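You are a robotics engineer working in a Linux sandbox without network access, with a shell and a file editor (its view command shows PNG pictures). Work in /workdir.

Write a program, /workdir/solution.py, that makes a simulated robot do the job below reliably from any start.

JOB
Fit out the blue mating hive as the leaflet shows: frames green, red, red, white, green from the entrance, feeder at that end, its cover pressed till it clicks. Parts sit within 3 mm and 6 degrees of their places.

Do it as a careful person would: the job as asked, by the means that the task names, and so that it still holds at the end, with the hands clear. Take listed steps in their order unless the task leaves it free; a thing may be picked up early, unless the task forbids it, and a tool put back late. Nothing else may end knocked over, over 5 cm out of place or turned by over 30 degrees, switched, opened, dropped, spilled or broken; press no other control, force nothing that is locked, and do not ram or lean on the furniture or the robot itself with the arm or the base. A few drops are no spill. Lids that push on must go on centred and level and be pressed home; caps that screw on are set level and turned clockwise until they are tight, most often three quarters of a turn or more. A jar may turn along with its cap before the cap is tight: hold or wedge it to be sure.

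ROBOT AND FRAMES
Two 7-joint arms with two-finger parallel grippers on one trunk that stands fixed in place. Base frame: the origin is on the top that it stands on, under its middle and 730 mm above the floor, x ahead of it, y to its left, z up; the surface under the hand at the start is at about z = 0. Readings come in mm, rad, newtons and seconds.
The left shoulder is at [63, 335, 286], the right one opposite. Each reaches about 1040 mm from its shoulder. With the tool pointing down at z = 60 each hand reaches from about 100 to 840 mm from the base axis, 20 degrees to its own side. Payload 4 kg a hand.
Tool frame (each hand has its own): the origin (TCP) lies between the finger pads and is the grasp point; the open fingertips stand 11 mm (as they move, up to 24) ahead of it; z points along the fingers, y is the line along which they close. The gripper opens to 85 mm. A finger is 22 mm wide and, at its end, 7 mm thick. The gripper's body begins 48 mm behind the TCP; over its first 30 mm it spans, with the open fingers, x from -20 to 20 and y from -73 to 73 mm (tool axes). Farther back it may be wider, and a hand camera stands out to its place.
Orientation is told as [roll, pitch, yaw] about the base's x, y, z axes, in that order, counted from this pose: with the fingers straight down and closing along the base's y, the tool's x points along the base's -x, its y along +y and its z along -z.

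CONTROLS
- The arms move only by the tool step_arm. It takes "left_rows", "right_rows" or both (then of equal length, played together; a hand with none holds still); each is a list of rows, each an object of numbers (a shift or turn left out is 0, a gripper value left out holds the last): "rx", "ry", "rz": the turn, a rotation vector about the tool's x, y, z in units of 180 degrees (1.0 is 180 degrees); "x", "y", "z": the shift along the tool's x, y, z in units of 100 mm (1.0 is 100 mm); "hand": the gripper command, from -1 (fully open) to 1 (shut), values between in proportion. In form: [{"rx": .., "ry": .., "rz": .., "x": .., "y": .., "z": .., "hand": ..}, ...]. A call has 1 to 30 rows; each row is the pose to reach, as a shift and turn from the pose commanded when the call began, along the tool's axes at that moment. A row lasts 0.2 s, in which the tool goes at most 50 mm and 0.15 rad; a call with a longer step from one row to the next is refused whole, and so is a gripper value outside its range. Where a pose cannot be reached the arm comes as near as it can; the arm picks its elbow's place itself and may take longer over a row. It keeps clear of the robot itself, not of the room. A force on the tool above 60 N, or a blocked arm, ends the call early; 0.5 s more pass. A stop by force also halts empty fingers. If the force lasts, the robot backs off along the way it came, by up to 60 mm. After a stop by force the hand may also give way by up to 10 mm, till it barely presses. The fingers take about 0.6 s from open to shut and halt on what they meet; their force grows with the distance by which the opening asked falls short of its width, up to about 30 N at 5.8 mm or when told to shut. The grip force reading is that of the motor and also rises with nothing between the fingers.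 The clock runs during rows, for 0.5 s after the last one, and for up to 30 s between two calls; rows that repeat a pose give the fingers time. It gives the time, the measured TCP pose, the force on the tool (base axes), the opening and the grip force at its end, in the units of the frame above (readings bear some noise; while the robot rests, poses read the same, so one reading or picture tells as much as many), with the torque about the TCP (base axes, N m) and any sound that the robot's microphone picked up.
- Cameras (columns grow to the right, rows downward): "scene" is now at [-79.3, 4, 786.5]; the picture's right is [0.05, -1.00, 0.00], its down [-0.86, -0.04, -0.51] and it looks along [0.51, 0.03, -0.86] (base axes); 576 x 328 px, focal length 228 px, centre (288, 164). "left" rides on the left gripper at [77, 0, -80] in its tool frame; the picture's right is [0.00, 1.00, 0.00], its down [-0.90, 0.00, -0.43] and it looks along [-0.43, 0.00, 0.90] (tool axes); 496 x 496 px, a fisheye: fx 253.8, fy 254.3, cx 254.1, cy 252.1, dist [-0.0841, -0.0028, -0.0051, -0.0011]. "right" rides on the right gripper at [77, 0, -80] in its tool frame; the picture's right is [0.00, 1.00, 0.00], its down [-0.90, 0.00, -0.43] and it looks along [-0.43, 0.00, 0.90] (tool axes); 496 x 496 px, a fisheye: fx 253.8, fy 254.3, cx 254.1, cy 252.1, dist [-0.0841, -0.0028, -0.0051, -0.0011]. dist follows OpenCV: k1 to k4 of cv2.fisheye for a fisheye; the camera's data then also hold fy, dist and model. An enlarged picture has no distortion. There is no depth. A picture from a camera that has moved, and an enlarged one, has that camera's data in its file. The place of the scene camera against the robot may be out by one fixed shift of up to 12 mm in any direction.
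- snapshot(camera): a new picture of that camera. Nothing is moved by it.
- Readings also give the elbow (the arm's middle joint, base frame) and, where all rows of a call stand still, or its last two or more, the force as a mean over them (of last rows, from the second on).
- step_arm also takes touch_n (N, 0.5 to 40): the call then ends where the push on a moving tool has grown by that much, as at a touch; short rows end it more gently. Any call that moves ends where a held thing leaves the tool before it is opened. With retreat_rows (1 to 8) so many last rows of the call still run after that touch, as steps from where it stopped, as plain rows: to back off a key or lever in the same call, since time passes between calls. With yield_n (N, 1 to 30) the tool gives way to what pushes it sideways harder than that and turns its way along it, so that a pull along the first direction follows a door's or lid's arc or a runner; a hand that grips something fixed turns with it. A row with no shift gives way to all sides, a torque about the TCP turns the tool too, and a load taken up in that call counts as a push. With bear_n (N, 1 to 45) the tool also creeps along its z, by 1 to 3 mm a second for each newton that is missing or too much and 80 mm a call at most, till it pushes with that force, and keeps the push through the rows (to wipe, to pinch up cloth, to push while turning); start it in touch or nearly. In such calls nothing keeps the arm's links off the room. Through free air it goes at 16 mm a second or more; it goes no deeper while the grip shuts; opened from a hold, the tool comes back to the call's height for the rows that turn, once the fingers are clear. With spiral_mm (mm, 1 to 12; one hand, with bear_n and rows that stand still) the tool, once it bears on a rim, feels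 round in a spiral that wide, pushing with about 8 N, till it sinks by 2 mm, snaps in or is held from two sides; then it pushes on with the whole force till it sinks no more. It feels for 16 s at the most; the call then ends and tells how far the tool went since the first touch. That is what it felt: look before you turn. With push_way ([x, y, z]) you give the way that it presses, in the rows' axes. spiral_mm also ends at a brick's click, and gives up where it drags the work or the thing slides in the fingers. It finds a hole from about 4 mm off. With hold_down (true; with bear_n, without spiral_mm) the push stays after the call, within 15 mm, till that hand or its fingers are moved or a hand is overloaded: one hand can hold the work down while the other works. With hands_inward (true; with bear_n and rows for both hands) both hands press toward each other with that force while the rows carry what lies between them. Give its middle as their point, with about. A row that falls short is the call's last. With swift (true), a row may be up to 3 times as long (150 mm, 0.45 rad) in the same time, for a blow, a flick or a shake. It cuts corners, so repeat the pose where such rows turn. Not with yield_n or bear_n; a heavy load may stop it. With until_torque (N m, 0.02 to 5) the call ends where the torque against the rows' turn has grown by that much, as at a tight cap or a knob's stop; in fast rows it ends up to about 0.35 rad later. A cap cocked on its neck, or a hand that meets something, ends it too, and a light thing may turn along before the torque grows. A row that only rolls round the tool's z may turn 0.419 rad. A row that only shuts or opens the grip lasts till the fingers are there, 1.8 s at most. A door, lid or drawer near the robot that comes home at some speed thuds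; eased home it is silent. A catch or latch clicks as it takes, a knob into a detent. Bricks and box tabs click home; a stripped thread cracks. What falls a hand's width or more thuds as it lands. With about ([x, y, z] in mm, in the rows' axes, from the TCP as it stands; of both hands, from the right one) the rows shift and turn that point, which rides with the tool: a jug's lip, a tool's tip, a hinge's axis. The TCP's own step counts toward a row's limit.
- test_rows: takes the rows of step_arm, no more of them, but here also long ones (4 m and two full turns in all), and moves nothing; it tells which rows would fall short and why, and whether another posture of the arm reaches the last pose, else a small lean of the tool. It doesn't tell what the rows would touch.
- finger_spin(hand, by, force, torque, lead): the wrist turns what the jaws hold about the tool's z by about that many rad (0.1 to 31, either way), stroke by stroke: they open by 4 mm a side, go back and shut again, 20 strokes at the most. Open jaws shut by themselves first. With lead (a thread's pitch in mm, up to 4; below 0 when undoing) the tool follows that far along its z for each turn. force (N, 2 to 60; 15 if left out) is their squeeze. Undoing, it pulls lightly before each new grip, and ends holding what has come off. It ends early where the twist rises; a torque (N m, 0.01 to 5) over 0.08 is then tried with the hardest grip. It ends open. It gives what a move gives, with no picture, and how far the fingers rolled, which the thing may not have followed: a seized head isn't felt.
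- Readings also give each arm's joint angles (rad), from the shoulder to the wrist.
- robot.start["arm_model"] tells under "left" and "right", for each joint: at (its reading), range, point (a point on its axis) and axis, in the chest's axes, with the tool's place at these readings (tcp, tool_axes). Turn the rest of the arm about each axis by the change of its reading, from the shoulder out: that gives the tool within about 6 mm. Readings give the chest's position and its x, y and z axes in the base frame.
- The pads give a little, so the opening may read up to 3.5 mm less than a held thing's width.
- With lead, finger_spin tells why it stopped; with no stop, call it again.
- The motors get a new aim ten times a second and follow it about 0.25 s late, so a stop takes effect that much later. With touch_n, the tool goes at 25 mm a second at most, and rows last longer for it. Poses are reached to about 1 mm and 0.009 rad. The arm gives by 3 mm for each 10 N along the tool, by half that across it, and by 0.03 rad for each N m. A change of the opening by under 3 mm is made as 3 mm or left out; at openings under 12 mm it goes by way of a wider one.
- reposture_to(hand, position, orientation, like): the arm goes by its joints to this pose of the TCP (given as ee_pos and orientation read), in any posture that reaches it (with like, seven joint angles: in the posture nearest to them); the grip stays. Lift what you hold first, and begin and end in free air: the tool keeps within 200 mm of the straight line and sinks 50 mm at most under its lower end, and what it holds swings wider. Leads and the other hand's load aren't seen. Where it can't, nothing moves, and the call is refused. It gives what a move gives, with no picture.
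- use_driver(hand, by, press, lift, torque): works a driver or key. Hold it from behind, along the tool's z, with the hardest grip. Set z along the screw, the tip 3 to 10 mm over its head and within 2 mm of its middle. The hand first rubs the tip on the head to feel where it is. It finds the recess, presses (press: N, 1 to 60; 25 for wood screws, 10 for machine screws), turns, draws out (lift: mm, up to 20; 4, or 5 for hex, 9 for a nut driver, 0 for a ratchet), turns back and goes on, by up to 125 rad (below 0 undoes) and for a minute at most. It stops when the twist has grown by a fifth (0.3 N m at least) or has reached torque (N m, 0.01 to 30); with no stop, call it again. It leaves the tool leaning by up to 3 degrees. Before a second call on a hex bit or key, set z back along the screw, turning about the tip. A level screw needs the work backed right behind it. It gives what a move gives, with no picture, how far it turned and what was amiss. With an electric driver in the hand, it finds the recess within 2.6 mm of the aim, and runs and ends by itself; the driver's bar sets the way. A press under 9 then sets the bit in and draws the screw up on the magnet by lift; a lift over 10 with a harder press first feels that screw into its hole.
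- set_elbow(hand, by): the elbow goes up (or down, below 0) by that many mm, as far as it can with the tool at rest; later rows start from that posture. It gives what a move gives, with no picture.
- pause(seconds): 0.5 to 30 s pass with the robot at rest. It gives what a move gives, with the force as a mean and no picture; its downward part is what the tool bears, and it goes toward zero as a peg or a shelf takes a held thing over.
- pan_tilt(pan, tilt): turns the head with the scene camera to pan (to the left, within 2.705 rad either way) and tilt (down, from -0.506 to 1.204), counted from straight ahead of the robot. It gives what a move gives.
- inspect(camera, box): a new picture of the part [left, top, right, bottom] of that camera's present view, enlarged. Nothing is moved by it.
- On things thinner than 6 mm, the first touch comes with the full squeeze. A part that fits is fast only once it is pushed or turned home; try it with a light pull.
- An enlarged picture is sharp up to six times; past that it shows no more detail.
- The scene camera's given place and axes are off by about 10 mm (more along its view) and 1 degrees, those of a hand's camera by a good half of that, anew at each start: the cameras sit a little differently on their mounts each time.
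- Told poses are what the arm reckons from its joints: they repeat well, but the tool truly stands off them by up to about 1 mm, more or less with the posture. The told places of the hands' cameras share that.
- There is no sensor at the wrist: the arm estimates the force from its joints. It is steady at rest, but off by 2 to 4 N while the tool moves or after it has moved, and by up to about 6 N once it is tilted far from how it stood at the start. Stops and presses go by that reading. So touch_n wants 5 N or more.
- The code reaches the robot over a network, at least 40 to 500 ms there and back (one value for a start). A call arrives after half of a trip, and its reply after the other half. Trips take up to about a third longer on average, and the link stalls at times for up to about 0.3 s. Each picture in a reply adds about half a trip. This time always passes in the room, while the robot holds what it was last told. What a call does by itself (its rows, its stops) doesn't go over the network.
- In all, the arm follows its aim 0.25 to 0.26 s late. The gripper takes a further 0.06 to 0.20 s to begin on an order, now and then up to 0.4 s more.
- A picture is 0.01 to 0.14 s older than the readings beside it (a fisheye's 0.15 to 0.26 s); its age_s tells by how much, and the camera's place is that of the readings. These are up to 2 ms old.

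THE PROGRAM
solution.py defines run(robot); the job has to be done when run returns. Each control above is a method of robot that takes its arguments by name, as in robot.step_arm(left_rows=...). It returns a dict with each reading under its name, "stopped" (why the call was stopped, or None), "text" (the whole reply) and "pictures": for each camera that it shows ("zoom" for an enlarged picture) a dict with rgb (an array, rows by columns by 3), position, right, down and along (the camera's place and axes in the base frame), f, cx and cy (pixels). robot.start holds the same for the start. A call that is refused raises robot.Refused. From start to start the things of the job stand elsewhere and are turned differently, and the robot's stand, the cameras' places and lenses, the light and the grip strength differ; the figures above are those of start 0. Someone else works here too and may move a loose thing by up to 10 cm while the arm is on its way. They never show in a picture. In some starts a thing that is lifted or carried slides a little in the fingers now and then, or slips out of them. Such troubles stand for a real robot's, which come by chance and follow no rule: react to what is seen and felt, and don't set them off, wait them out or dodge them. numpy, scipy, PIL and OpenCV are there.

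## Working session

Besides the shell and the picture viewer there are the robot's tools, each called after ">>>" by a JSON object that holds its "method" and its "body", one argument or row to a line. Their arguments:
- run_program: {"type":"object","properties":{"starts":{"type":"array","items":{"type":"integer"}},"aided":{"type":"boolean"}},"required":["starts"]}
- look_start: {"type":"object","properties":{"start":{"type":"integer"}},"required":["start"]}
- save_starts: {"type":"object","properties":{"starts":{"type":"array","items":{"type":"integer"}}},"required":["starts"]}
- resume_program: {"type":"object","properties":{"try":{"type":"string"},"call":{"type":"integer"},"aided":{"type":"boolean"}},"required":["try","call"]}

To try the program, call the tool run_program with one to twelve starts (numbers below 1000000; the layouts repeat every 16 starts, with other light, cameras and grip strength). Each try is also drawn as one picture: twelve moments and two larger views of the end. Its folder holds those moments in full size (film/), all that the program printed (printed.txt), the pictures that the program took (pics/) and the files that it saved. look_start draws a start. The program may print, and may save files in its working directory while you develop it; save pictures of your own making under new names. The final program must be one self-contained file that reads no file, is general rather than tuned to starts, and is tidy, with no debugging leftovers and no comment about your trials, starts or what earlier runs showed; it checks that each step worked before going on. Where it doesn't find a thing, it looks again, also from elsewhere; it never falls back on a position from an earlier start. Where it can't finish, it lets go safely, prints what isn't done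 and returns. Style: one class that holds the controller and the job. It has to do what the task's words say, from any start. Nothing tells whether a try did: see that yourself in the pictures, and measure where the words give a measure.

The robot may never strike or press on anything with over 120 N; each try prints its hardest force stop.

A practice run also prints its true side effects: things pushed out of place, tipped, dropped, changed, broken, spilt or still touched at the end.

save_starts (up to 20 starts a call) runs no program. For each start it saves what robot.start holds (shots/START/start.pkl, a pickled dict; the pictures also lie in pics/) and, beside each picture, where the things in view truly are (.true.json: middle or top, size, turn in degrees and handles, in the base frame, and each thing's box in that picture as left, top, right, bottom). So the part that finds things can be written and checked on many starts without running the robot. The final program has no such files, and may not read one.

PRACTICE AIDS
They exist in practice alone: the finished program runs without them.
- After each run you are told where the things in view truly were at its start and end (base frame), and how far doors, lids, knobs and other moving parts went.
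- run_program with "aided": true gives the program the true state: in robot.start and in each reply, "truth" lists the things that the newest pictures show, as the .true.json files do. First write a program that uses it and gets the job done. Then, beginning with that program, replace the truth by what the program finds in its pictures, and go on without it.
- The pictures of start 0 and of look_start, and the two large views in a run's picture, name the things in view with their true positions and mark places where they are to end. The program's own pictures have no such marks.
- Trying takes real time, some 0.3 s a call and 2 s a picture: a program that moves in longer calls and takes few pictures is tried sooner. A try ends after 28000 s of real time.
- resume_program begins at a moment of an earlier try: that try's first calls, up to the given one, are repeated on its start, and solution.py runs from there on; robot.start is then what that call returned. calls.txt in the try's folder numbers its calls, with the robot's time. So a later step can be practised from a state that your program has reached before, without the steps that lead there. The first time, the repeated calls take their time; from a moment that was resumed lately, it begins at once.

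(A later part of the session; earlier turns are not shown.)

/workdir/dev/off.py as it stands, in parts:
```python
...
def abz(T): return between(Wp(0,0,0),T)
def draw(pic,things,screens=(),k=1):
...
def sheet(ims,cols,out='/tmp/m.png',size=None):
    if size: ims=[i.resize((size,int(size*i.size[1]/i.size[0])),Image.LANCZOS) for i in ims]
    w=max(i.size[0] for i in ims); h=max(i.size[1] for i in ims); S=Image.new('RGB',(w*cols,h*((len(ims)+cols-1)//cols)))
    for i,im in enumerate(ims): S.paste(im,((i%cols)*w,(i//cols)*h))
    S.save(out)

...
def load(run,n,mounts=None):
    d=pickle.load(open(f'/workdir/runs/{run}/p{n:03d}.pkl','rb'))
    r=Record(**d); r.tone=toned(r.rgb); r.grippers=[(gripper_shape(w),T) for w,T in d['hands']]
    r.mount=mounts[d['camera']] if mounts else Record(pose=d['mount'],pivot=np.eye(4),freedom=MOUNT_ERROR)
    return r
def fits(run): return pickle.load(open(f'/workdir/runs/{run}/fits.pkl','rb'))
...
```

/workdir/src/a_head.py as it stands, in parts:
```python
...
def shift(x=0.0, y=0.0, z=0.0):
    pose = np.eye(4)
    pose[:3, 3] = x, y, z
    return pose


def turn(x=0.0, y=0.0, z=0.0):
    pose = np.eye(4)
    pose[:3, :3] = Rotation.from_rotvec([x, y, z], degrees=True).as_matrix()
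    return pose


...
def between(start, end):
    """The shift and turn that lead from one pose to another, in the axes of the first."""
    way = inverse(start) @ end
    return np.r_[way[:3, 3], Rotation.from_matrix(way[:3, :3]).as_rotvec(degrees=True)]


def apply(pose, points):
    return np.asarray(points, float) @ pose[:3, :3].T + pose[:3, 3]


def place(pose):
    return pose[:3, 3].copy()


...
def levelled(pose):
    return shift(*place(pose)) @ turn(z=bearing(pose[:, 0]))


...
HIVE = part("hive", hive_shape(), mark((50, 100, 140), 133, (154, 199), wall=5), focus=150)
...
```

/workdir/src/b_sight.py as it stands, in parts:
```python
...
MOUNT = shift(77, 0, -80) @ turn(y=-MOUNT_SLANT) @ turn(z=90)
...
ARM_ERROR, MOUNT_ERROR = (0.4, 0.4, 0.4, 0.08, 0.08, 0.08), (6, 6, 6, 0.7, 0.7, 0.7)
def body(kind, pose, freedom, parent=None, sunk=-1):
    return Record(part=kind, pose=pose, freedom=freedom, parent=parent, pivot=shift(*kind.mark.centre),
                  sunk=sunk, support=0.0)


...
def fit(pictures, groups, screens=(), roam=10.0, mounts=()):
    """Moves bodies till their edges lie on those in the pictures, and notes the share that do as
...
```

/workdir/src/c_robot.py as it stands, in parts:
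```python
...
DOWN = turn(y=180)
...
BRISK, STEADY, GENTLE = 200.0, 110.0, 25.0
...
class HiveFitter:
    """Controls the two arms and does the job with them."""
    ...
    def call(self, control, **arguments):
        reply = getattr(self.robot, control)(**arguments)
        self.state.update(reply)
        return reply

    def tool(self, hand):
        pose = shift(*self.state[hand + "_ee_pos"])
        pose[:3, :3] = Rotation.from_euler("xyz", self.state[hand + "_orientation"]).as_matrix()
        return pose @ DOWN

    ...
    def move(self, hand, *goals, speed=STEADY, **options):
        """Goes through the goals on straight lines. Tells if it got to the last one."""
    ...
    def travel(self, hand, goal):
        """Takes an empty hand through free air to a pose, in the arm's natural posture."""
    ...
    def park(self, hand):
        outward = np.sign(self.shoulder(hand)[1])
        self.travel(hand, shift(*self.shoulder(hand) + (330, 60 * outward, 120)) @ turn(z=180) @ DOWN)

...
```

View /tmp/m.png

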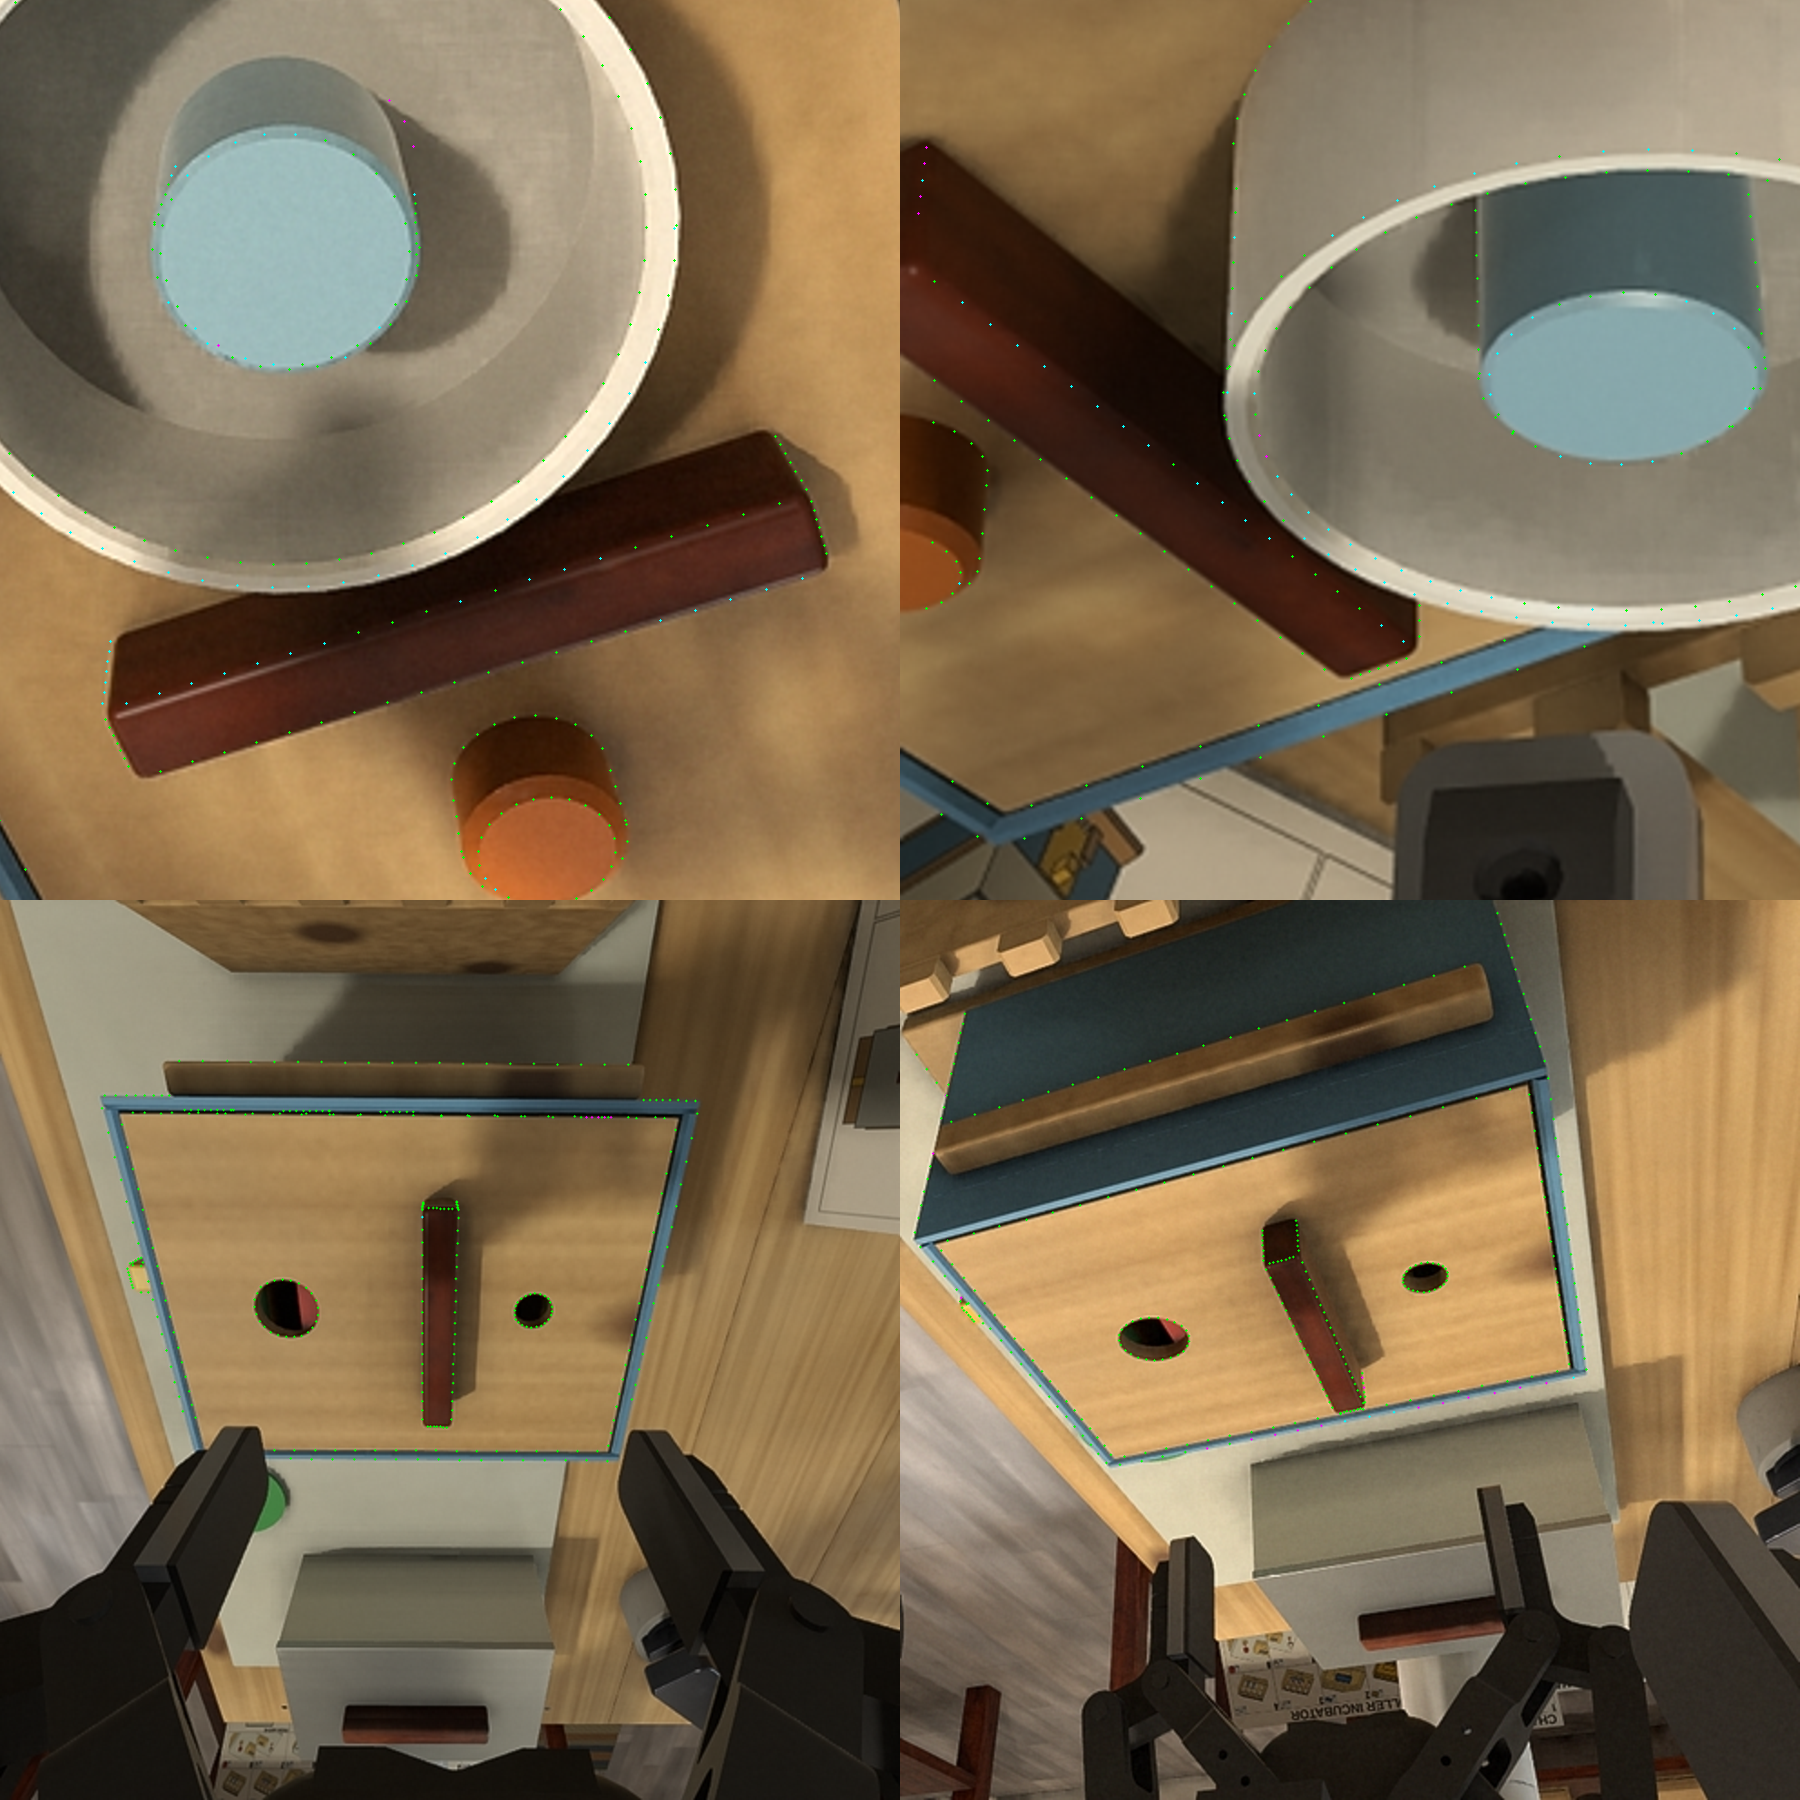

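```bash
cd /workdir; sed -n '330,345p' runs/009_start0/calls.txt | cut -c1-400; ls runs/009_start0 | grep -v pkl; ls runs/009_start0/pics | head -5; tail -30 runs/009_start0/printed.txt | cut -c1-250
```

```text
330 394.7 s step_arm
331 395.6 s step_arm
332 395.7 s inspect
333 395.8 s inspect
334 397.2 s step_arm
335 397.3 s inspect
336 397.4 s inspect
337 398.9 s step_arm
338 398.9 s inspect
339 399.0 s inspect
340 400.5 s step_arm
341 400.5 s inspect
342 400.6 s inspect
343 403.1 s step_arm
344 404.3 s step_arm
345 405.4 s step_arm
calls.txt
film
film.png
pics
printed.txt
solution.py
000_left.json
000_left.png
000_right.json
000_right.png
000_scene.json
 572.6   lower 24.0 left -0.8 [2.3, 0.8, -0.1]
 577.0 pick #471 True 0.83 [-109.75  115.21   13.19    0.02    0.25  -20.81] 27.6 30.1
 586.5   watch #476 True sup 0.79 0.97 hive [ 30.39 -40.09  12.74   0.1 ] rel [ -0.85  48.31 187.35  -0.02  -0.16 -20.9 ] slide [ 0.16  0.2   0.56 -0.19 -0.04 -0.01]
 589.4   lower 13.0 left 0.2 [1.1, 0.2, 0.2]
 590.4   watch #481 True sup 0.78 0.95 hive [ 29.83 -39.94  13.07   0.09] rel [ -0.6   47.94 156.78  -3.68   0.23 -20.9 ] slide [ 0.49 -0.11 -0.07 -0.28 -3.59  0.01]
 592.3   watch #484 True sup 0.79 0.93 hive [ 29.95 -40.11  12.94   0.08] rel [ -0.57  48.59 157.34   3.41  -0.64 -20.88] slide [-0.38 -0.01 -0.12  0.03  3.26 -0.02]
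 594.3   watch #487 True sup 0.78 0.93 hive [ 30.17 -40.26  12.52   0.08] rel [ -0.17  48.6  157.4   -3.21   0.26 -20.98] slide [ 0.37 -0.33 -0.19 -0.35 -3.02 -0.  ]
 596.3   watch #490 True sup 0.79 0.97 hive [ 29.93 -40.07  12.78   0.04] rel [ -0.21  47.71 156.76   3.19  -0.43 -20.94] slide [-0.36  0.43  0.32  0.15  3.21 -0.01]
 599.7   watch #495 True sup 0.77 0.97 hive [ 30.26 -40.    12.64   0.11] rel [ -1.37  48.21 188.99   0.52   0.21 -20.9 ] slide [-0.21  0.01  0.08  0.17  0.22 -0.01]
 602.6   lower 13.4 left 0.2 [1.5, 0.5, 0.3]
 603.5   watch #500 True sup 0.78 0.95 hive [ 30.09 -39.79  13.34   0.07] rel [ -1.09  48.66 157.23  -3.93   0.41 -20.83] slide [ 0.78 -0.17 -0.25 -0.3  -3.76  0.  ]
 605.5   watch #503 True sup 0.79 0.97 hive [ 30.2  -40.03  12.84   0.06] rel [  0.41  48.68 157.11   3.58  -0.52 -20.96] slide [-0.64 -0.02 -0.16  0.05  3.28 -0.  ]
 607.4   watch #506 True sup 0.81 0.91 hive [ 30.21 -40.22  12.68   0.08] rel [ -0.8   48.54 157.59  -2.86   0.32 -20.96] slide [ 0.47 -0.09  0.04 -0.26 -3.01  0.  ]
 609.3   watch #509 True sup 0.80 1.00 hive [ 29.97 -40.08  13.1    0.06] rel [ -0.51  47.98 156.85   2.69  -0.07 -20.97] slide [-0.35  0.33  0.34  0.24  3.01  0.01]
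 611.8   lower 24.6 left 3.2 [-0.1, -0.1, 7.2]
 611.8 insert #510 True [ -0.03  48.54 135.15   2.69  -0.07 -20.97]
 614.4    MOVE SHORT right [ 0.74  0.11 -3.07  0.   -0.   -0.  ] [0.585, 0.511, 0.021, 1.52, -0.019, 1.059, -0.138] [1.1, 0.9, -0.7]
 616.9   watch #516 True sup 0.79 0.90 hive [ 30.39 -40.23  12.61   0.12] rel [  0.6   45.8  134.42  -2.17  -4.39 -18.26] slide 
 616.9 CONFIRM #516 bee guard False
 620.6 recognise bee guard p519 at [29.24  8.65] None
 622.3 recognise bee guard p521 at [ 95.81 -77.43] None
 641.0 recognise bee guard p532 at [ 159.1  -167.58] None
 651.0 recognise bee guard p535 at [-222.74  214.25] None
 657.8 recognise bee guard p538 at [-335.88    2.12] None
 666.3 recognise bee guard p541 at [ -53.03 -280.72] None
 676.2 recognise bee guard p544 at [335.88   9.19] None
 678.1 recognise bee guard p546 at [144.96 200.11] None
 688.1 recognise bee guard p549 at [-45.96 391.03] None
Stopped, as the bee guard was not found. Not fitted: bee guard, feeder cover, roof.
cpu 61.62203829 calls 551
```

```bash
cd /workdir; sed 's/np.float64//; s/array//g; s/  */ /g' runs/009_start0/printed.txt | cut -c1-170 | awk '$1+0<200 && $1+0>0' | head -90
```

```text
 21.6 recognise hive p12 at [ 33.94 -37.48] ((0.85), ([ 36.52, -38.5 , 6.81, 0.12, -0.09, -0.07]))
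 70.3 calibrated 0.87 [ 30.22 -40.67 12.63 -0.13 -0.06 0.05] [([-3.15, -2.56, 3.2 , 0.21, 0.05, -0.72]), ([-7.2 , 2.89, -4.93, -0.21, 0.25, -0.03])]
 76.2 recognise entrance gate p36 at [200.46 -40.66] None
 78.7 recognise entrance gate p38 at [370.17 116.32] ((0.86), ([395.13, 104.05, 12.62, -0.38, -0.17, -0.18]))
 78.7 plan right tool yaw -135 lean 17.6 up [350.46 98.59 170.92 -0.38 -0.17 -0.18]
 86.9 lower 24.0 left 0.0 [1.1, 1.2, 1.1]
 91.2 pick #47 True 0.87 [396.12 103.51 12.68 -0.76 -0.37 -0.01] 14.0 29.7
 95.5 watch #51 True sup 0.81 0.97 hive [ 31.27 -40.45 12.58 0.23] rel [ -0.52 106.25 159.52 -1.2 -0.08 -0.29] slide [ 0.35 -0.06 0.29 -0.09 -1.12 -0.14]
 96.8 watch #54 True sup 0.79 0.98 hive [ 30.51 -40.7 12.53 0.22] rel [ 0.82 108.3 158.31 0.11 -0.31 0.19] slide [ 0.33 0.11 -0.36 0.04 -0.1 -0.02]
 102.0 lower 85.8 left -0.4 [1.1, 1.0, 1.3]
 103.0 watch #59 True sup 0.82 0.98 hive [ 30.59 -40.52 12.86 0.19] rel [ 0.55 99.29 54.35 -0.55 -0.29 0.53] slide [-0.07 -0.14 0.24 -0.17 -0.41 -0.51]
 104.2 watch #62 True sup 0.82 1.00 hive [ 30.45 -40.39 13.27 0.1 ] rel [-0.58 99.76 54.96 -0.09 -0.14 -0.13] slide [ 0.12 0.02 -0.06 -0.26 0. 0.16]
 105.6 watch #65 True sup 0.80 0.98 hive [ 30.6 -40.37 13.24 0.16] rel [ 1.49 99.71 54.6 -0.17 -0.43 -0.11] slide [-0.17 0.57 0.17 -0.34 -0.18 -0.07]
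 106.9 watch #68 True sup 0.81 0.98 hive [ 30.41 -40.42 13.41 0.11] rel [ -0.95 101.17 55.2 0.36 0.02 -0.11] slide [ 0.32 -0.93 -0.25 0.11 0.17 0.03]
 110.2 watch #73 True sup 0.83 0.97 hive [ 30.35 -40.26 13.07 0.18] rel [ -0.14 108.07 158.95 0.38 0.33 0.03] slide [ 0.3 0.37 -0.57 0.41 0.05 -0.07]
 115.5 lower 85.1 left -0.1 [-0.3, 0.0, 0.9]
 116.4 watch #78 True sup 0.84 0.95 hive [ 30.36 -40.41 13.23 0.13] rel [ 0.59 99.46 53.08 0.08 -0.02 0.13] slide [-1.1 0.65 1.11 0.03 0.12 -0.01]
 117.7 watch #81 True sup 0.82 1.00 hive [ 30.7 -40.12 13.3 0.13] rel [ -0.04 100.41 54.85 0.11 0.06 -0.04] slide [ 0.28 0.13 -0.17 0. 0.04 0.18]
 119.3 #82 step_arm {} stopped in row 4 (right hand): the force on the tool changed by as much as was asked; the commanded pose now l [] [-1.1, -0.4, 0.1] [1.2, 1.0, 0.1]
 120.5 #83 step_arm {} stopped in row 3 (right hand): the force on the tool changed by as much as was asked; the commanded pose now l [] [-1.2, -0.2, 0.0] [1.1, 1.3, 0.0]
 120.5 lower 47.8 left 40.5 [1.1, 1.3, 0.0]
 128.5 #84 step_arm {'bear_n': 10, 'spiral_mm': 3} stopped in row 1 (right hand): it sank and bears again, or is held from two sides; the commanded pose is now t [] [-1.2
9.2, -228.0, 624.0]
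 128.5 insert #84 True [ 2.46 101.8 9.8 -0.52 -0.48 0.28]
 133.1 watch #90 True sup 0.81 0.90 hive [ 30.42 -40.36 12.97 0.16] rel [ 0.65 99.43 9.91 -2.23 -0.19 -0.09] slide 
 133.1 CONFIRM #90 entrance gate False
 136.1 recognise entrance gate p93 at [30.02 74.61] ((0.93), ([30.47, 60.78, 15.71, -0.12, -0.01, 0.48]))
 136.1 plan right tool yaw -135 lean 0.1 up [ 30.47 60.78 171.4 -0.12 -0.01 0.48]
 143.1 lower 24.0 left -0.4 [1.5, 1.6, 1.4]
 147.3 pick #102 True 0.88 [30.83 60.89 20.41 -0.19 -0.26 0.7 ] 14.0 29.4
 148.8 watch #106 True sup 0.75 0.87 hive [ 30.75 -40.23 12.62 0.29] rel [ -0.11 107.73 162.31 -1.76 -0.14 -0.01] slide [ 2.06 0.19 -2.07 0.11 -1.78 0.08]
 150.1 watch #109 True sup 0.79 0.91 hive [ 30.55 -40.44 12.41 0.26] rel [ 0.51 107.46 157.92 -0.1 0.36 -0.05] slide [-0.49 0.49 0.52 0.23 -0.04 0.13]
 155.4 lower 85.9 left -0.7 [0.7, 0.7, 0.3]
 156.3 watch #114 True sup 0.80 0.89 hive [ 30.67 -40.36 12.48 0.22] rel [ 0.18 100.29 56.07 0.61 0.65 -0.21] slide [-0.34 0.53 -1.56 0.55 0.53 0.28]
 157.6 watch #117 True sup 0.83 0.84 hive [ 30.8 -40.26 12.54 0.31] rel [ -0.41 100.42 54.11 -0.58 -0.79 0.4 ] slide [ 0.69 -0.6 1.27 -0.73 -0.5 -0.29]
 158.9 watch #120 True sup 0.84 0.82 hive [ 30.68 -40.47 12.36 0.3 ] rel [ 0.62 99.86 54.26 0.32 -0.1 0.03] slide [-0.58 0.38 0.37 -0. 0.21 -0.12]
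 160.2 watch #123 True sup 0.78 0.87 hive [ 30.98 -40.37 12.34 0.28] rel [-0.95 99.86 56.16 -0.03 0.49 -0.1 ] slide [ 0.37 -0.52 -0.82 0.28 0.07 0.22]
 163.1 lower 49.2 left 4.3 [1.4, 0.8, 6.9]
 163.1 insert #124 True [ -1.24 100.57 11.44 -0.2 0.38 -0.22]
 165.6 MOVE SHORT right [ 0.86 -0.36 -3.88 0. -0. -0.11] [0.579, 0.773, -0.038, 1.248, 0.023, 1.101, 0.175] [2.2, 0.8, -1.0]
 168.1 watch #130 True sup 0.81 0.81 hive [ 30.66 -40.32 12.37 0.34] rel [-0.03 99.47 10.63 -2.09 -0.4 -0.13] slide 
 168.1 CONFIRM #130 entrance gate False
 171.8 recognise entrance gate p133 at [30.02 74.69] ((0.94), ([29.69, 60.95, 17.04, -0.08, -0.07, 0.51]))
 171.8 plan right tool yaw -134 lean 0.1 up [ 29.69 60.95 170.81 -0.08 -0.07 0.51]
 178.8 lower 24.0 left -0.2 [2.5, 0.5, 0.9]
 183.0 pick #142 True 0.88 [29.83 60.68 21.12 -0.2 -0.19 0.85] 14.0 29.4
 184.5 watch #146 True sup 0.79 0.85 hive [ 30.5 -40.34 12.52 0.23] rel [ 0.52 107.58 160.94 -1.74 -0.12 -0.23] slide [ 1.65 0.48 -0.94 0.05 -1.78 0.34]
 185.8 watch #149 True sup 0.77 0.90 hive [ 30.58 -40.19 12.94 0.29] rel [ -0.35 107.75 158.64 -0.5 -0.32 0.14] slide [ 0.78 -0.54 0.07 -0.53 -0.47 -0.15]
 191.2 lower 86.7 left -0.5 [0.6, 1.4, -1.0]
 192.2 watch #154 True sup 0.80 0.86 hive [ 30.45 -40.39 12.64 0.18] rel [ 0.56 100.2 56.18 0.47 0.24 0.23] slide [-0.89 0.52 -0.63 0.24 0.56 0.03]
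 193.5 watch #157 True sup 0.84 0.88 hive [ 30.8 -40.58 12.3 0.24] rel [-0.41 99.9 54.93 -0.02 -0. -0.28] slide [ 0.32 0.04 -0.07 0.14 -0.2 -0.07]
 194.8 watch #160 True sup 0.79 0.88 hive [ 31. -40.23 12.2 0.29] rel [ -0.34 100. 54.83 -0.07 0.28 0.2 ] slide [-0.11 0.06 0.22 0.26 -0.05 -0.01]
 196.0 watch #163 True sup 0.82 0.88 hive [ 30.85 -40.21 12.32 0.31] rel [ 0.12 100.15 55.06 -0.06 0.3 0.15] slide [0.06 0.11 0.03 0.02 0.02 0.03]
 199.3 #164 step_arm {} stopped in row 10 (right hand): the force on the tool changed by as much as was asked; the commanded pose now [] [-1.2, -0.4, -0.2] [1.2, 0.7, 2.2
 199.3 lower 48.1 left 4.8 [1.2, 0.7, 2.2]
 199.3 insert #164 True [ -0.62 100.25 11.74 -0.23 0.42 0.04]
```

```bash
cd /workdir; cat > /tmp/x_test.py <<'EOF'

np.set_printoptions(precision=2, suppress=True, linewidth=200)
def run(robot):
    s = HiveFitter(robot)
    h = "right"
    s.park("left")
    base = shift(530, -10, 260) @ turn(z=-135) @ DOWN
    s.travel(h, base)
    def rep(tag):
        t = s.tool(h); a = s.aims[h]
        print(tag.ljust(22), "aim", place(a) - place(base), "err", place(t) - place(a), Rotation.from_matrix(t[:3, :3] @ a[:3, :3].T).as_rotvec(degrees=True), s.state[h + "_wrist_force"], s.state["time_s"])
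    rep("travel")
    s.call("pause", seconds=2); rep("pause")
    s.move(h, s.aims[h]); rep("still")
    s.move(h, s.aims[h]); rep("still")
    for d in ((0, 1), (0, 1), (0, -1), (0, -1), (0, -.5), (0, .5), (0, .5), (1, 0), (1, 0), (-1, 0), (-.5, 0), (.5, 0)):
        s.move(h, shift(*d) @ s.aims[h]); rep("direct %s" % (d,))
    for d in ((0, 0), (0, 0), (0, 1), (0, 1), (0, -1), (0, -1), (0, -.5), (0, .5), (1, 0), (-1, 0), (0, 0)):
        a = shift(*d) @ s.aims[h]
        s.move(h, shift(z=8) @ a, a, speed=50); rep("hop %s" % (d,))
    for d in ((0, 0), (0, 0), (0, 1), (0, 1), (0, -1), (0, -1), (0, -.5), (0, .5), (1, 0), (-1, 0), (0, 0)):
        a = shift(*d) @ s.aims[h]
        s.move(h, shift(z=8) @ a, a, a, a, a, speed=20); rep("slow hop %s" % (d,))
    for i in range(5):
        s.move(h, shift(z=-6) @ s.aims[h], speed=GENTLE, touch_n=7); rep("down")
    for i in range(3):
        s.move(h, shift(z=30) @ s.aims[h], speed=GENTLE); rep("up")
        s.move(h, shift(z=-30) @ s.aims[h], speed=GENTLE, touch_n=7); rep("down30")
    r = s.call("step_arm", right_rows=[{}]); print(r["text"]); rep("one still")
    r = s.call("step_arm", right_rows=[{}] * 10); rep("ten still")
    r = s.call("step_arm", right_rows=[{"hand": 0}]); rep("grip")
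    r = s.call("step_arm", right_rows=[{"hand": -1}]); rep("grip")
EOF
cat src/a_head.py src/b_sight.py src/c_robot.py /tmp/x_test.py > solution.py
```

```text
(no output)
```

>>> {"method": "run_program", "body": {
  "starts": [0]
}}

```text
start 0: the program ran to its end; ended at 85 s after 54 calls; force stops 0; side effects: none; picture: runs/010_start0/film.png
truly, at the start (base frame, mm): entrance gate middle [819.0, -234.0, 57.0], turned 135.0 degrees; foundation frame middle [580.0, -255.0, 69.0], turned 135.0 degrees; brood frame middle [654.0, -180.0, 69.0], turned 135.0 degrees; brood frame middle [555.0, -279.0, 69.0], turned 135.0 degrees; honey store frame middle [629.0, -205.0, 69.0], turned 135.0 degrees; foundation frame middle [605.0, -230.0, 69.0], turned 135.0 degrees; crown board middle [304.0, 42.0, 25.0], turned 135.0 degrees; queen cage middle [750.0, -304.0, 47.0], turned 135.0 degrees; syrup feeder middle [672.0, -382.0, 35.0], turned 135.0 degrees; bee guard middle [460.0, 120.0, 25.0], turned 135.0 degrees; hive roof middle [170.0, 191.0, 64.0], turned 135.0 degrees; feeder cover middle [392.0, 187.0, 22.0], turned 135.0 degrees; mating hive middle [460.0, -78.0, 79.0], turned 135.0 degrees; hive leaflet middle [382.0, -475.0, 133.0], turned 144.0 degrees; hive board middle [456.0, -39.0, 60.0], turned 135.0 degrees
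truly, at the end (base frame, mm): entrance gate middle [819.0, -234.0, 57.0], turned 135.0 degrees; foundation frame middle [580.0, -255.0, 69.0], turned 135.0 degrees; brood frame middle [654.0, -180.0, 69.0], turned 135.0 degrees; brood frame middle [555.0, -279.0, 69.0], turned 135.0 degrees; honey store frame middle [629.0, -205.0, 69.0], turned 135.0 degrees; foundation frame middle [605.0, -230.0, 69.0], turned 135.0 degrees; crown board middle [304.0, 42.0, 25.0], turned 135.0 degrees; queen cage middle [750.0, -304.0, 47.0], turned 135.0 degrees; syrup feeder middle [672.0, -382.0, 35.0], turned 135.0 degrees; bee guard middle [460.0, 120.0, 25.0], turned 135.0 degrees; hive roof middle [170.0, 191.0, 64.0], turned 135.0 degrees; feeder cover middle [392.0, 187.0, 22.0], turned 135.0 degrees; mating hive middle [460.0, -78.0, 79.0], turned 135.0 degrees; hive board middle [456.0, -39.0, 60.0], turned 135.0 degrees
] [0.08 0.08 0.07] [1.5, 1.3, 0.3] 62.8
down                   aim [ 1.   0.5 -6. ] err [ 0.4  0.3 -0.3] [0.08 0.08 0.07] [1.4, 0.8, 1.0] 63.7
down                   aim [  1.    0.5 -12. ] err [ 0.1  0.1 -0.4] [-0.    0.16  0.07] [2.3, 1.2, 1.0] 64.7
down                   aim [  1.    0.5 -18. ] err [ 0.2  0.2 -0.3] [-0.    0.16  0.07] [2.4, 1.0, 0.7] 65.7
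down                   aim [  1.    0.5 -24. ] err [ 0.4  0.6 -0.1] [-0.    0.16  0.07] [2.6, 0.2, 0.7] 66.6
down                   aim [  1.    0.5 -30. ] err [ 0.2  0.2 -0.1] [-0.    0.16  0.07] [2.4, 0.2, 0.8] 67.6
up                     aim [1.  0.5 0. ] err [0.1 0.2 0.1] [0.08 0.08 0.07] [1.6, 0.1, 0.8] 69.5
down30                 aim [  1.    0.5 -30. ] err [-0.4  0.4 -0.3] [-0.    0.16  0.07] [1.7, -0.1, 1.7] 71.5
up                     aim [1.  0.5 0. ] err [ 0.   0.1 -0.2] [0.08 0.08 0.07] [0.5, 0.3, 1.2] 73.4
down30                 aim [  1.    0.5 -30. ] err [ 0.1 -0.1 -0.3] [-0.    0.16  0.07] [0.7, 1.5, 1.2] 75.4
up                     aim [1.  0.5 0. ] err [ 0.  -0.4 -0.3] [0.08 0.08 0.07] [2.7, 1.6, 0.0] 77.3
down30                 aim [  1.    0.5 -30. ] err [ 0.1 -0.2 -0.3] [-0.    0.16  0.07] [1.8, 1.5, 1.1] 79.3
time_s: 80.0
left_ee_pos: [392.6, 394.5, 405.8]
left_orientation: [0.003, 0.002, -3.141]
left_wrist_force: [1.1, -0.3, -0.1]
left_mean force: [1.14, -0.41, -0.11]
left_moment: [-0.13, 0.17, -0.04]
left_grip_width: 85.2
left_grasp_force: 0.0
left_joint angles: [-0.169, 0.056, 0.031, 1.484, -0.005, 1.6, 0.201]
left_elbow: [82.8, 339.0, 706.2]
right_ee_pos: [531.2, -9.6, 230.0]
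right_orientation: [-0.002, 0.0, -2.355]
right_wrist_force: [1.9, 1.6, 1.2]
right_mean force: [1.94, 1.51, 1.15]
right_moment: [-0.14, 0.21, 0.04]
right_grip_width: 85.2
right_grasp_force: 0.0
right_joint angles: [0.579, 0.681, -0.028, 1.127, 0.016, 1.335, 0.182]
right_elbow: [284.1, -189.0, 613.0]
right joints allow a turn about the tool's z of: [3.665, -3.316]
chest position: [0.0, -0.2, 285.9]
chest axes: [[1.0, 0.0, 0.0], [0.0, 1.0, 0.0], [0.0, 0.0, 1.0]]
head pan, tilt: [0.049, 1.04]
one still              aim [  1.    0.5 -30. ] err [ 0.2 -0.1  0. ] [0.08 0.08 0.07] [1.9, 1.6, 1.2] 80.0
ten still              aim [  1.    0.5 -30. ] err [ 0.2 -0.1  0. ] [0.08 0.08 0.07] [1.9, 1.5, 1.0] 82.6
grip                   aim [  1.    0.5 -30. ] err [ 0.2 -0.1  0. ] [0.08 0.08 0.07] [2.0, 1.5, 1.1] 83.7
grip                   aim [  1.    0.5 -30. ] err [ 0.2 -0.1  0. ] [0.08 0.08 0.07] [2.0, 1.5, 1.1] 85.4
```

```bash
cd /workdir; head -42 runs/010_start0/printed.txt
```

```text
travel                 aim [0. 0. 0.] err [ 0.4 -0.1 -0.2] [0.08 0.24 0.07] [0.3, 0.7, 0.8] 13.3
pause                  aim [0. 0. 0.] err [ 0.3 -0.1  0.1] [0.08 0.08 0.07] [0.1, 0.8, 0.8] 15.9
still                  aim [0. 0. 0.] err [ 0.2 -0.1  0.1] [0.08 0.08 0.07] [0.3, 0.7, 0.8] 16.6
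still                  aim [0. 0. 0.] err [ 0.2 -0.1  0.1] [0.08 0.08 0.07] [0.3, 0.7, 0.8] 17.4
direct (0, 1)          aim [0. 1. 0.] err [0.  0.2 0.2] [-0.    0.16  0.07] [0.5, 1.0, 0.5] 18.2
direct (0, 1)          aim [0. 2. 0.] err [-0.1  0.2 -0.1] [0.08 0.08 0.07] [0.5, 1.4, 0.1] 18.9
direct (0, -1)         aim [0. 1. 0.] err [-0.2 -0.2 -0.3] [0.08 0.08 0.07] [0.5, 1.3, 0.1] 19.7
direct (0, -1)         aim [0. 0. 0.] err [ 0.1 -0.2  0.1] [0.08 0.08 0.07] [0.5, 1.2, 0.4] 20.4
direct (0, -0.5)       aim [ 0.  -0.5  0. ] err [0.  0.5 0.2] [0.08 0.08 0.07] [0.5, 1.3, 0.4] 21.2
direct (0, 0.5)        aim [0. 0. 0.] err [0.  0.  0.1] [0.08 0.08 0.07] [0.6, 1.4, 0.4] 21.9
direct (0, 0.5)        aim [0.  0.5 0. ] err [-0.2  0.5 -0.2] [0.08 0.08 0.07] [0.3, 1.2, 0.8] 22.7
direct (1, 0)          aim [1.  0.5 0. ] err [ 0.   0.3 -0.3] [-0.    0.16  0.07] [0.6, 1.0, 0.6] 23.4
direct (1, 0)          aim [2.  0.5 0. ] err [ 0.3  0.5 -0.2] [0.08 0.08 0.07] [0.4, 1.0, 0.6] 24.2
direct (-1, 0)         aim [1.  0.5 0. ] err [-0.3  0.6 -0.7] [0.08 0.08 0.07] [0.7, 1.1, 0.8] 24.9
direct (-0.5, 0)       aim [0.5 0.5 0. ] err [ 0.3  0.5 -0.5] [0.08 0.08 0.07] [0.7, 1.0, 0.9] 25.7
direct (0.5, 0)        aim [1.  0.5 0. ] err [-0.2  0.5 -0.6] [0.08 0.08 0.07] [0.8, 1.0, 0.6] 26.4
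hop (0, 0)             aim [1.  0.5 0. ] err [-0.7 -0.6  0.2] [0.08 0.08 0.07] [2.4, 0.7, 0.6] 27.4
hop (0, 0)             aim [1.  0.5 0. ] err [-0.6 -0.4  0.4] [-0.    0.16  0.07] [2.3, 1.1, 1.1] 28.4
hop (0, 1)             aim [1.  1.5 0. ] err [0.  0.  0.6] [-0.    0.16  0.07] [1.2, 1.6, 1.4] 29.3
hop (0, 1)             aim [1.  2.5 0. ] err [-0.3  0.2 -0.5] [-0.    0.16  0.07] [0.6, 1.0, 2.0] 30.3
hop (0, -1)            aim [1.  1.5 0. ] err [ 0.  -0.6  0. ] [-0.    0.16  0.07] [1.4, 1.2, 1.7] 31.2
hop (0, -1)            aim [1.  0.5 0. ] err [-0.2 -0.1  0.5] [-0.    0.16  0.07] [-0.5, 0.5, 2.1] 32.2
hop (0, -0.5)          aim [ 1. -0.  0.] err [-0.1 -0.4  0. ] [-0.    0.16  0.07] [1.3, 0.9, 1.8] 33.1
hop (0, 0.5)           aim [1.  0.5 0. ] err [0.1 0.  0. ] [0.08 0.08 0.07] [0.7, 0.1, 0.8] 34.1
hop (1, 0)             aim [2.  0.5 0. ] err [-0.3  0.4  0. ] [-0.    0.16  0.07] [1.6, 0.2, 0.8] 35.0
hop (-1, 0)            aim [1.  0.5 0. ] err [0.  0.3 0.1] [-0.    0.16  0.07] [1.1, 0.9, 2.1] 36.0
hop (0, 0)             aim [1.  0.5 0. ] err [-0.1  0.2  0.2] [-0.    0.16  0.07] [1.7, 0.9, 1.2] 36.9
slow hop (0, 0)        aim [1.  0.5 0. ] err [0.  0.3 0.2] [0.08 0.08 0.07] [1.5, 1.7, 1.4] 39.3
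slow hop (0, 0)        aim [1.  0.5 0. ] err [-0.1 -0.2  0.4] [0.08 0.08 0.07] [0.8, 0.7, 1.6] 41.6
slow hop (0, 1)        aim [1.  1.5 0. ] err [ 0.1  0.3 -0.1] [0.08 0.08 0.07] [1.6, 1.4, 2.0] 44.0
slow hop (0, 1)        aim [1.  2.5 0. ] err [-0.5  0.   0.1] [0.08 0.08 0.07] [2.8, 2.0, 2.2] 46.3
slow hop (0, -1)       aim [1.  1.5 0. ] err [-0.2 -0.3  0. ] [0.08 0.08 0.07] [2.1, 0.7, 1.6] 48.7
slow hop (0, -1)       aim [1.  0.5 0. ] err [ 0.3  0.  -0.1] [0.08 0.08 0.07] [1.9, 0.5, 1.0] 51.0
slow hop (0, -0.5)     aim [ 1. -0.  0.] err [-0.4 -0.4  0.4] [0.08 0.08 0.07] [2.8, 0.7, 2.3] 53.4
slow hop (0, 0.5)      aim [1.  0.5 0. ] err [-0.1 -0.1 -0.1] [0.08 0.08 0.07] [1.8, 0.7, 1.0] 55.7
slow hop (1, 0)        aim [2.  0.5 0. ] err [ 0.2  0.2 -0.1] [0.08 0.08 0.07] [2.1, 1.0, 1.6] 58.1
slow hop (-1, 0)       aim [1.  0.5 0. ] err [-0.3  0.1  0.1] [0.08 0.08 0.07] [0.9, 1.5, 0.9] 60.5
slow hop (0, 0)        aim [1.  0.5 0. ] err [-0.1  0.2  0.2] [0.08 0.08 0.07] [1.5, 1.3, 0.3] 62.8
down                   aim [ 1.   0.5 -6. ] err [ 0.4  0.3 -0.3] [0.08 0.08 0.07] [1.4, 0.8, 1.0] 63.7
down                   aim [  1.    0.5 -12. ] err [ 0.1  0.1 -0.4] [-0.    0.16  0.07] [2.3, 1.2, 1.0] 64.7
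down                   aim [  1.    0.5 -18. ] err [ 0.2  0.2 -0.3] [-0.    0.16  0.07] [2.4, 1.0, 0.7] 65.7
down                   aim [  1.    0.5 -24. ] err [ 0.4  0.6 -0.1] [-0.    0.16  0.07] [2.6, 0.2, 0.7] 66.6
```

```bash
cd /workdir; cat > /tmp/a.py <<'EOF'
exec(open('/workdir/dev/off.py').read())
ims=[]
for R in ('009_start13','009_start3','009_start0'):
    F=fits(R)
    cal=[f for f in F if len(f['pics'])>5 and f['before'][0][0]['name']=='hive'][-1]
    print(R,cal['pics'])
    for f in F:
        if f['pics']==cal['pics'][:1]: print('  rec',abz(f['before'][0][0]['pose']),abz(f['after'][0][0]['pose']),round(f['after'][0][0]['support'],2))
    first=max([f for f in F if f['pics']==cal['pics'][:1]],key=lambda f:f['after'][0][0]['support'])
    for flip in (0,180):
        M={h:Record(pose=MOUNT,pivot=np.eye(4),freedom=MOUNT_ERROR) for h in ('left','right')}
        P=[load(R,n,M) for n in cal['pics']]
        p=levelled(first['after'][0][0]['pose']); top=apply(first['after'][0][0]['pose'],(0,0,133)); p[:3,3]=top[0],top[1],12
        h=body(HIVE,p@turn(z=flip),(30,30,10,.05,.05,10))
        s=[]
        for k in range(1,len(P)+1):
            fit(P[:k],[[h]],roam=20,mounts=list(M.values())); s.append(round(h.support,2))
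        print(flip,np.array(s),abz(h.pose),[between(MOUNT,m.pose) for m in M.values()])
        if h.support>.62 or flip==0 and R=='x': ims+=[draw(p,[h]) for p in (P[0],P[3],P[7])]
sheet(ims,3)
EOF
python3 /tmp/a.py
```

```text
009_start13 [12, 14, 16, 18, 20, 22, 25, 27, 29, 31, 33]
  rec [ 30.76 -39.24   0.     0.     0.   180.  ] [ 31.06 -37.62   8.31   0.39  -0.34 179.98] 0.84
  rec [ 30.76 -39.24   0.     0.     0.    -0.  ] [ 31.54 -37.69   8.22   0.19  -0.    -0.07] 0.63
  rec [ 54.09 -64.7    0.     0.     0.    90.  ] [ 50.29 -68.19  -3.55   0.66   0.56  89.86] 0.54
  rec [ 54.09 -64.7    0.     0.     0.   -90.  ] [ 53.46 -65.49   1.21   0.1   -0.42 -89.85] 0.43
  rec [ 31.82 -10.61   0.     0.     0.   180.  ] [ 30.86 -15.36   8.48   0.59  -0.16 179.98] 0.59
  rec [ 31.82 -10.61   0.     0.     0.    -0.  ] [ 30.93 -15.41   8.41   0.09   0.33  -0.01] 0.49
  rec [ 11.67 -64.7    0.     0.     0.    90.  ] [ 14.25 -69.91  -5.64  -0.04   0.08  89.91] 0.32
  rec [ 11.67 -64.7    0.     0.     0.   -90.  ] [ 14.13 -70.21  -6.16  -0.14   0.1  -90.23] 0.33
0 [0.84 0.84 0.83 0.84 0.86 0.85 0.76 0.76 0.78 0.79 0.8 ] [  30.95  -40.45   11.81    0.12   -0.02 -179.86] [array([-0.39, -4.19,  4.03,  0.05, -0.03,  0.  ]), array([-2.04,  1.42, -2.34, -0.29,  0.27, -0.11])]
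180 [0.64 0.76 0.78 0.76 0.78 0.8  0.83 0.83 0.84 0.84 0.84] [ 30.96 -40.47  11.75  -0.03  -0.08  -0.08] [array([-0.47, -4.11,  4.1 ,  0.07, -0.01,  0.25]), array([-1.62,  1.43, -2.31, -0.28,  0.2 ,  0.1 ])]
009_start3 [12, 14, 16, 18, 20, 22, 25, 27, 29, 31, 33]
  rec [ 44.55 -27.58   0.     0.     0.    90.  ] [ 40.28 -17.2  -13.14   0.13  -0.13  89.82] 0.41
  rec [ 44.55 -27.58   0.     0.     0.   -90.  ] [ 40.53 -17.61 -13.95  -0.05  -0.14 -90.58] 0.38
  rec [  6.36 -27.58   0.     0.     0.    90.  ] [  5.94 -21.16   3.38   0.08   0.12  89.56] 0.35
  rec [  6.36 -27.58   0.     0.     0.   -90.  ] [  6.86 -16.62 -15.32  -0.57   0.83 -90.37] 0.51
  rec [ 24.4  -49.85   0.     0.     0.   180.  ] [ 30.68 -46.73  -6.78  -0.52  -0.58 179.46] 0.67
  rec [ 24.4  -49.85   0.     0.     0.    -0.  ] [ 31.08 -42.88  -4.37   2.41  -0.63  -0.35] 0.79
  rec [ 62.58 -64.7    0.     0.     0.    90.  ] [ 60.98 -68.5   -4.07  -0.     0.05  89.18] 0.36
  rec [ 62.58 -64.7    0.     0.     0.   -90.  ] [ 60.98 -68.5   -4.07  -0.05  -0.   -90.82] 0.36
0 [0.73 0.58 0.67 0.88 0.88 0.89 0.91 0.89 0.9  0.9  0.89] [ 29.79 -39.21  12.25   0.07  -0.1   -0.68] [array([ 7.41,  1.78,  6.53, -0.2 , -0.04,  1.05]), array([ 5.48,  5.42,  2.5 ,  0.63, -0.52,  0.02])]
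180 [0.93 0.63 0.62 0.81 0.83 0.85 0.74 0.72 0.73 0.74 0.8 ] [ 29.86 -39.22  12.34  -0.2   -0.11 179.3 ] [array([ 7.51,  1.31,  6.47, -0.29, -0.06,  1.07]), array([ 5.58,  5.46,  2.41,  0.63, -0.54,  0.03])]
009_start0 [12, 14, 16, 18, 20, 22, 25, 27, 29, 31, 33]
  rec [ 36.06 -40.31   0.     0.     0.   180.  ] [ 37.03 -39.42   6.09  -0.31   0.64 179.77] 0.78
  rec [ 36.06 -40.31   0.     0.     0.    -0.  ] [ 36.52 -38.5    6.81   0.12  -0.09  -0.07] 0.85
  rec [ 57.28 -63.64   0.     0.     0.    90.  ] [ 59.2  -60.75   7.58  -0.12   0.01  90.09] 0.43
  rec [ 57.28 -63.64   0.     0.     0.   -90.  ] [ 59.2  -60.75   7.58  -0.01  -0.12 -89.91] 0.43
  rec [ 36.06 -10.61   0.     0.     0.   180.  ] [  38.23  -20.05    2.56    0.58    0.13 -179.99] 0.56
  rec [ 36.06 -10.61   0.     0.     0.    -0.  ] [ 38.16 -20.06   2.56   0.08  -0.33  -0.  ] 0.49
  rec [ 14.85 -63.64   0.     0.     0.    90.  ] [ 17.25 -70.56  -9.3   -0.     0.39  89.68] 0.4
  rec [ 14.85 -63.64   0.     0.     0.   -90.  ] [ 21.7  -70.24  -7.22   1.68  -1.91 -90.48] 0.4
0 [0.85 0.9  0.87 0.81 0.83 0.85 0.87 0.86 0.87 0.87 0.87] [ 30.15 -40.6   12.65  -0.09  -0.03   0.01] [array([-3.08, -2.6 ,  3.17,  0.2 ,  0.04, -0.69]), array([-7.02,  2.97, -4.97, -0.19,  0.22, -0.01])]
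180 [0.81 0.82 0.82 0.82 0.81 0.82 0.71 0.65 0.76 0.78 0.79] [  30.22  -40.55   12.76    0.1    -0.08 -179.9 ] [array([-3.31, -2.77,  3.01,  0.17,  0.08, -0.78]), array([-6.79,  2.86, -5.07, -0.22,  0.18, -0.11])]
```

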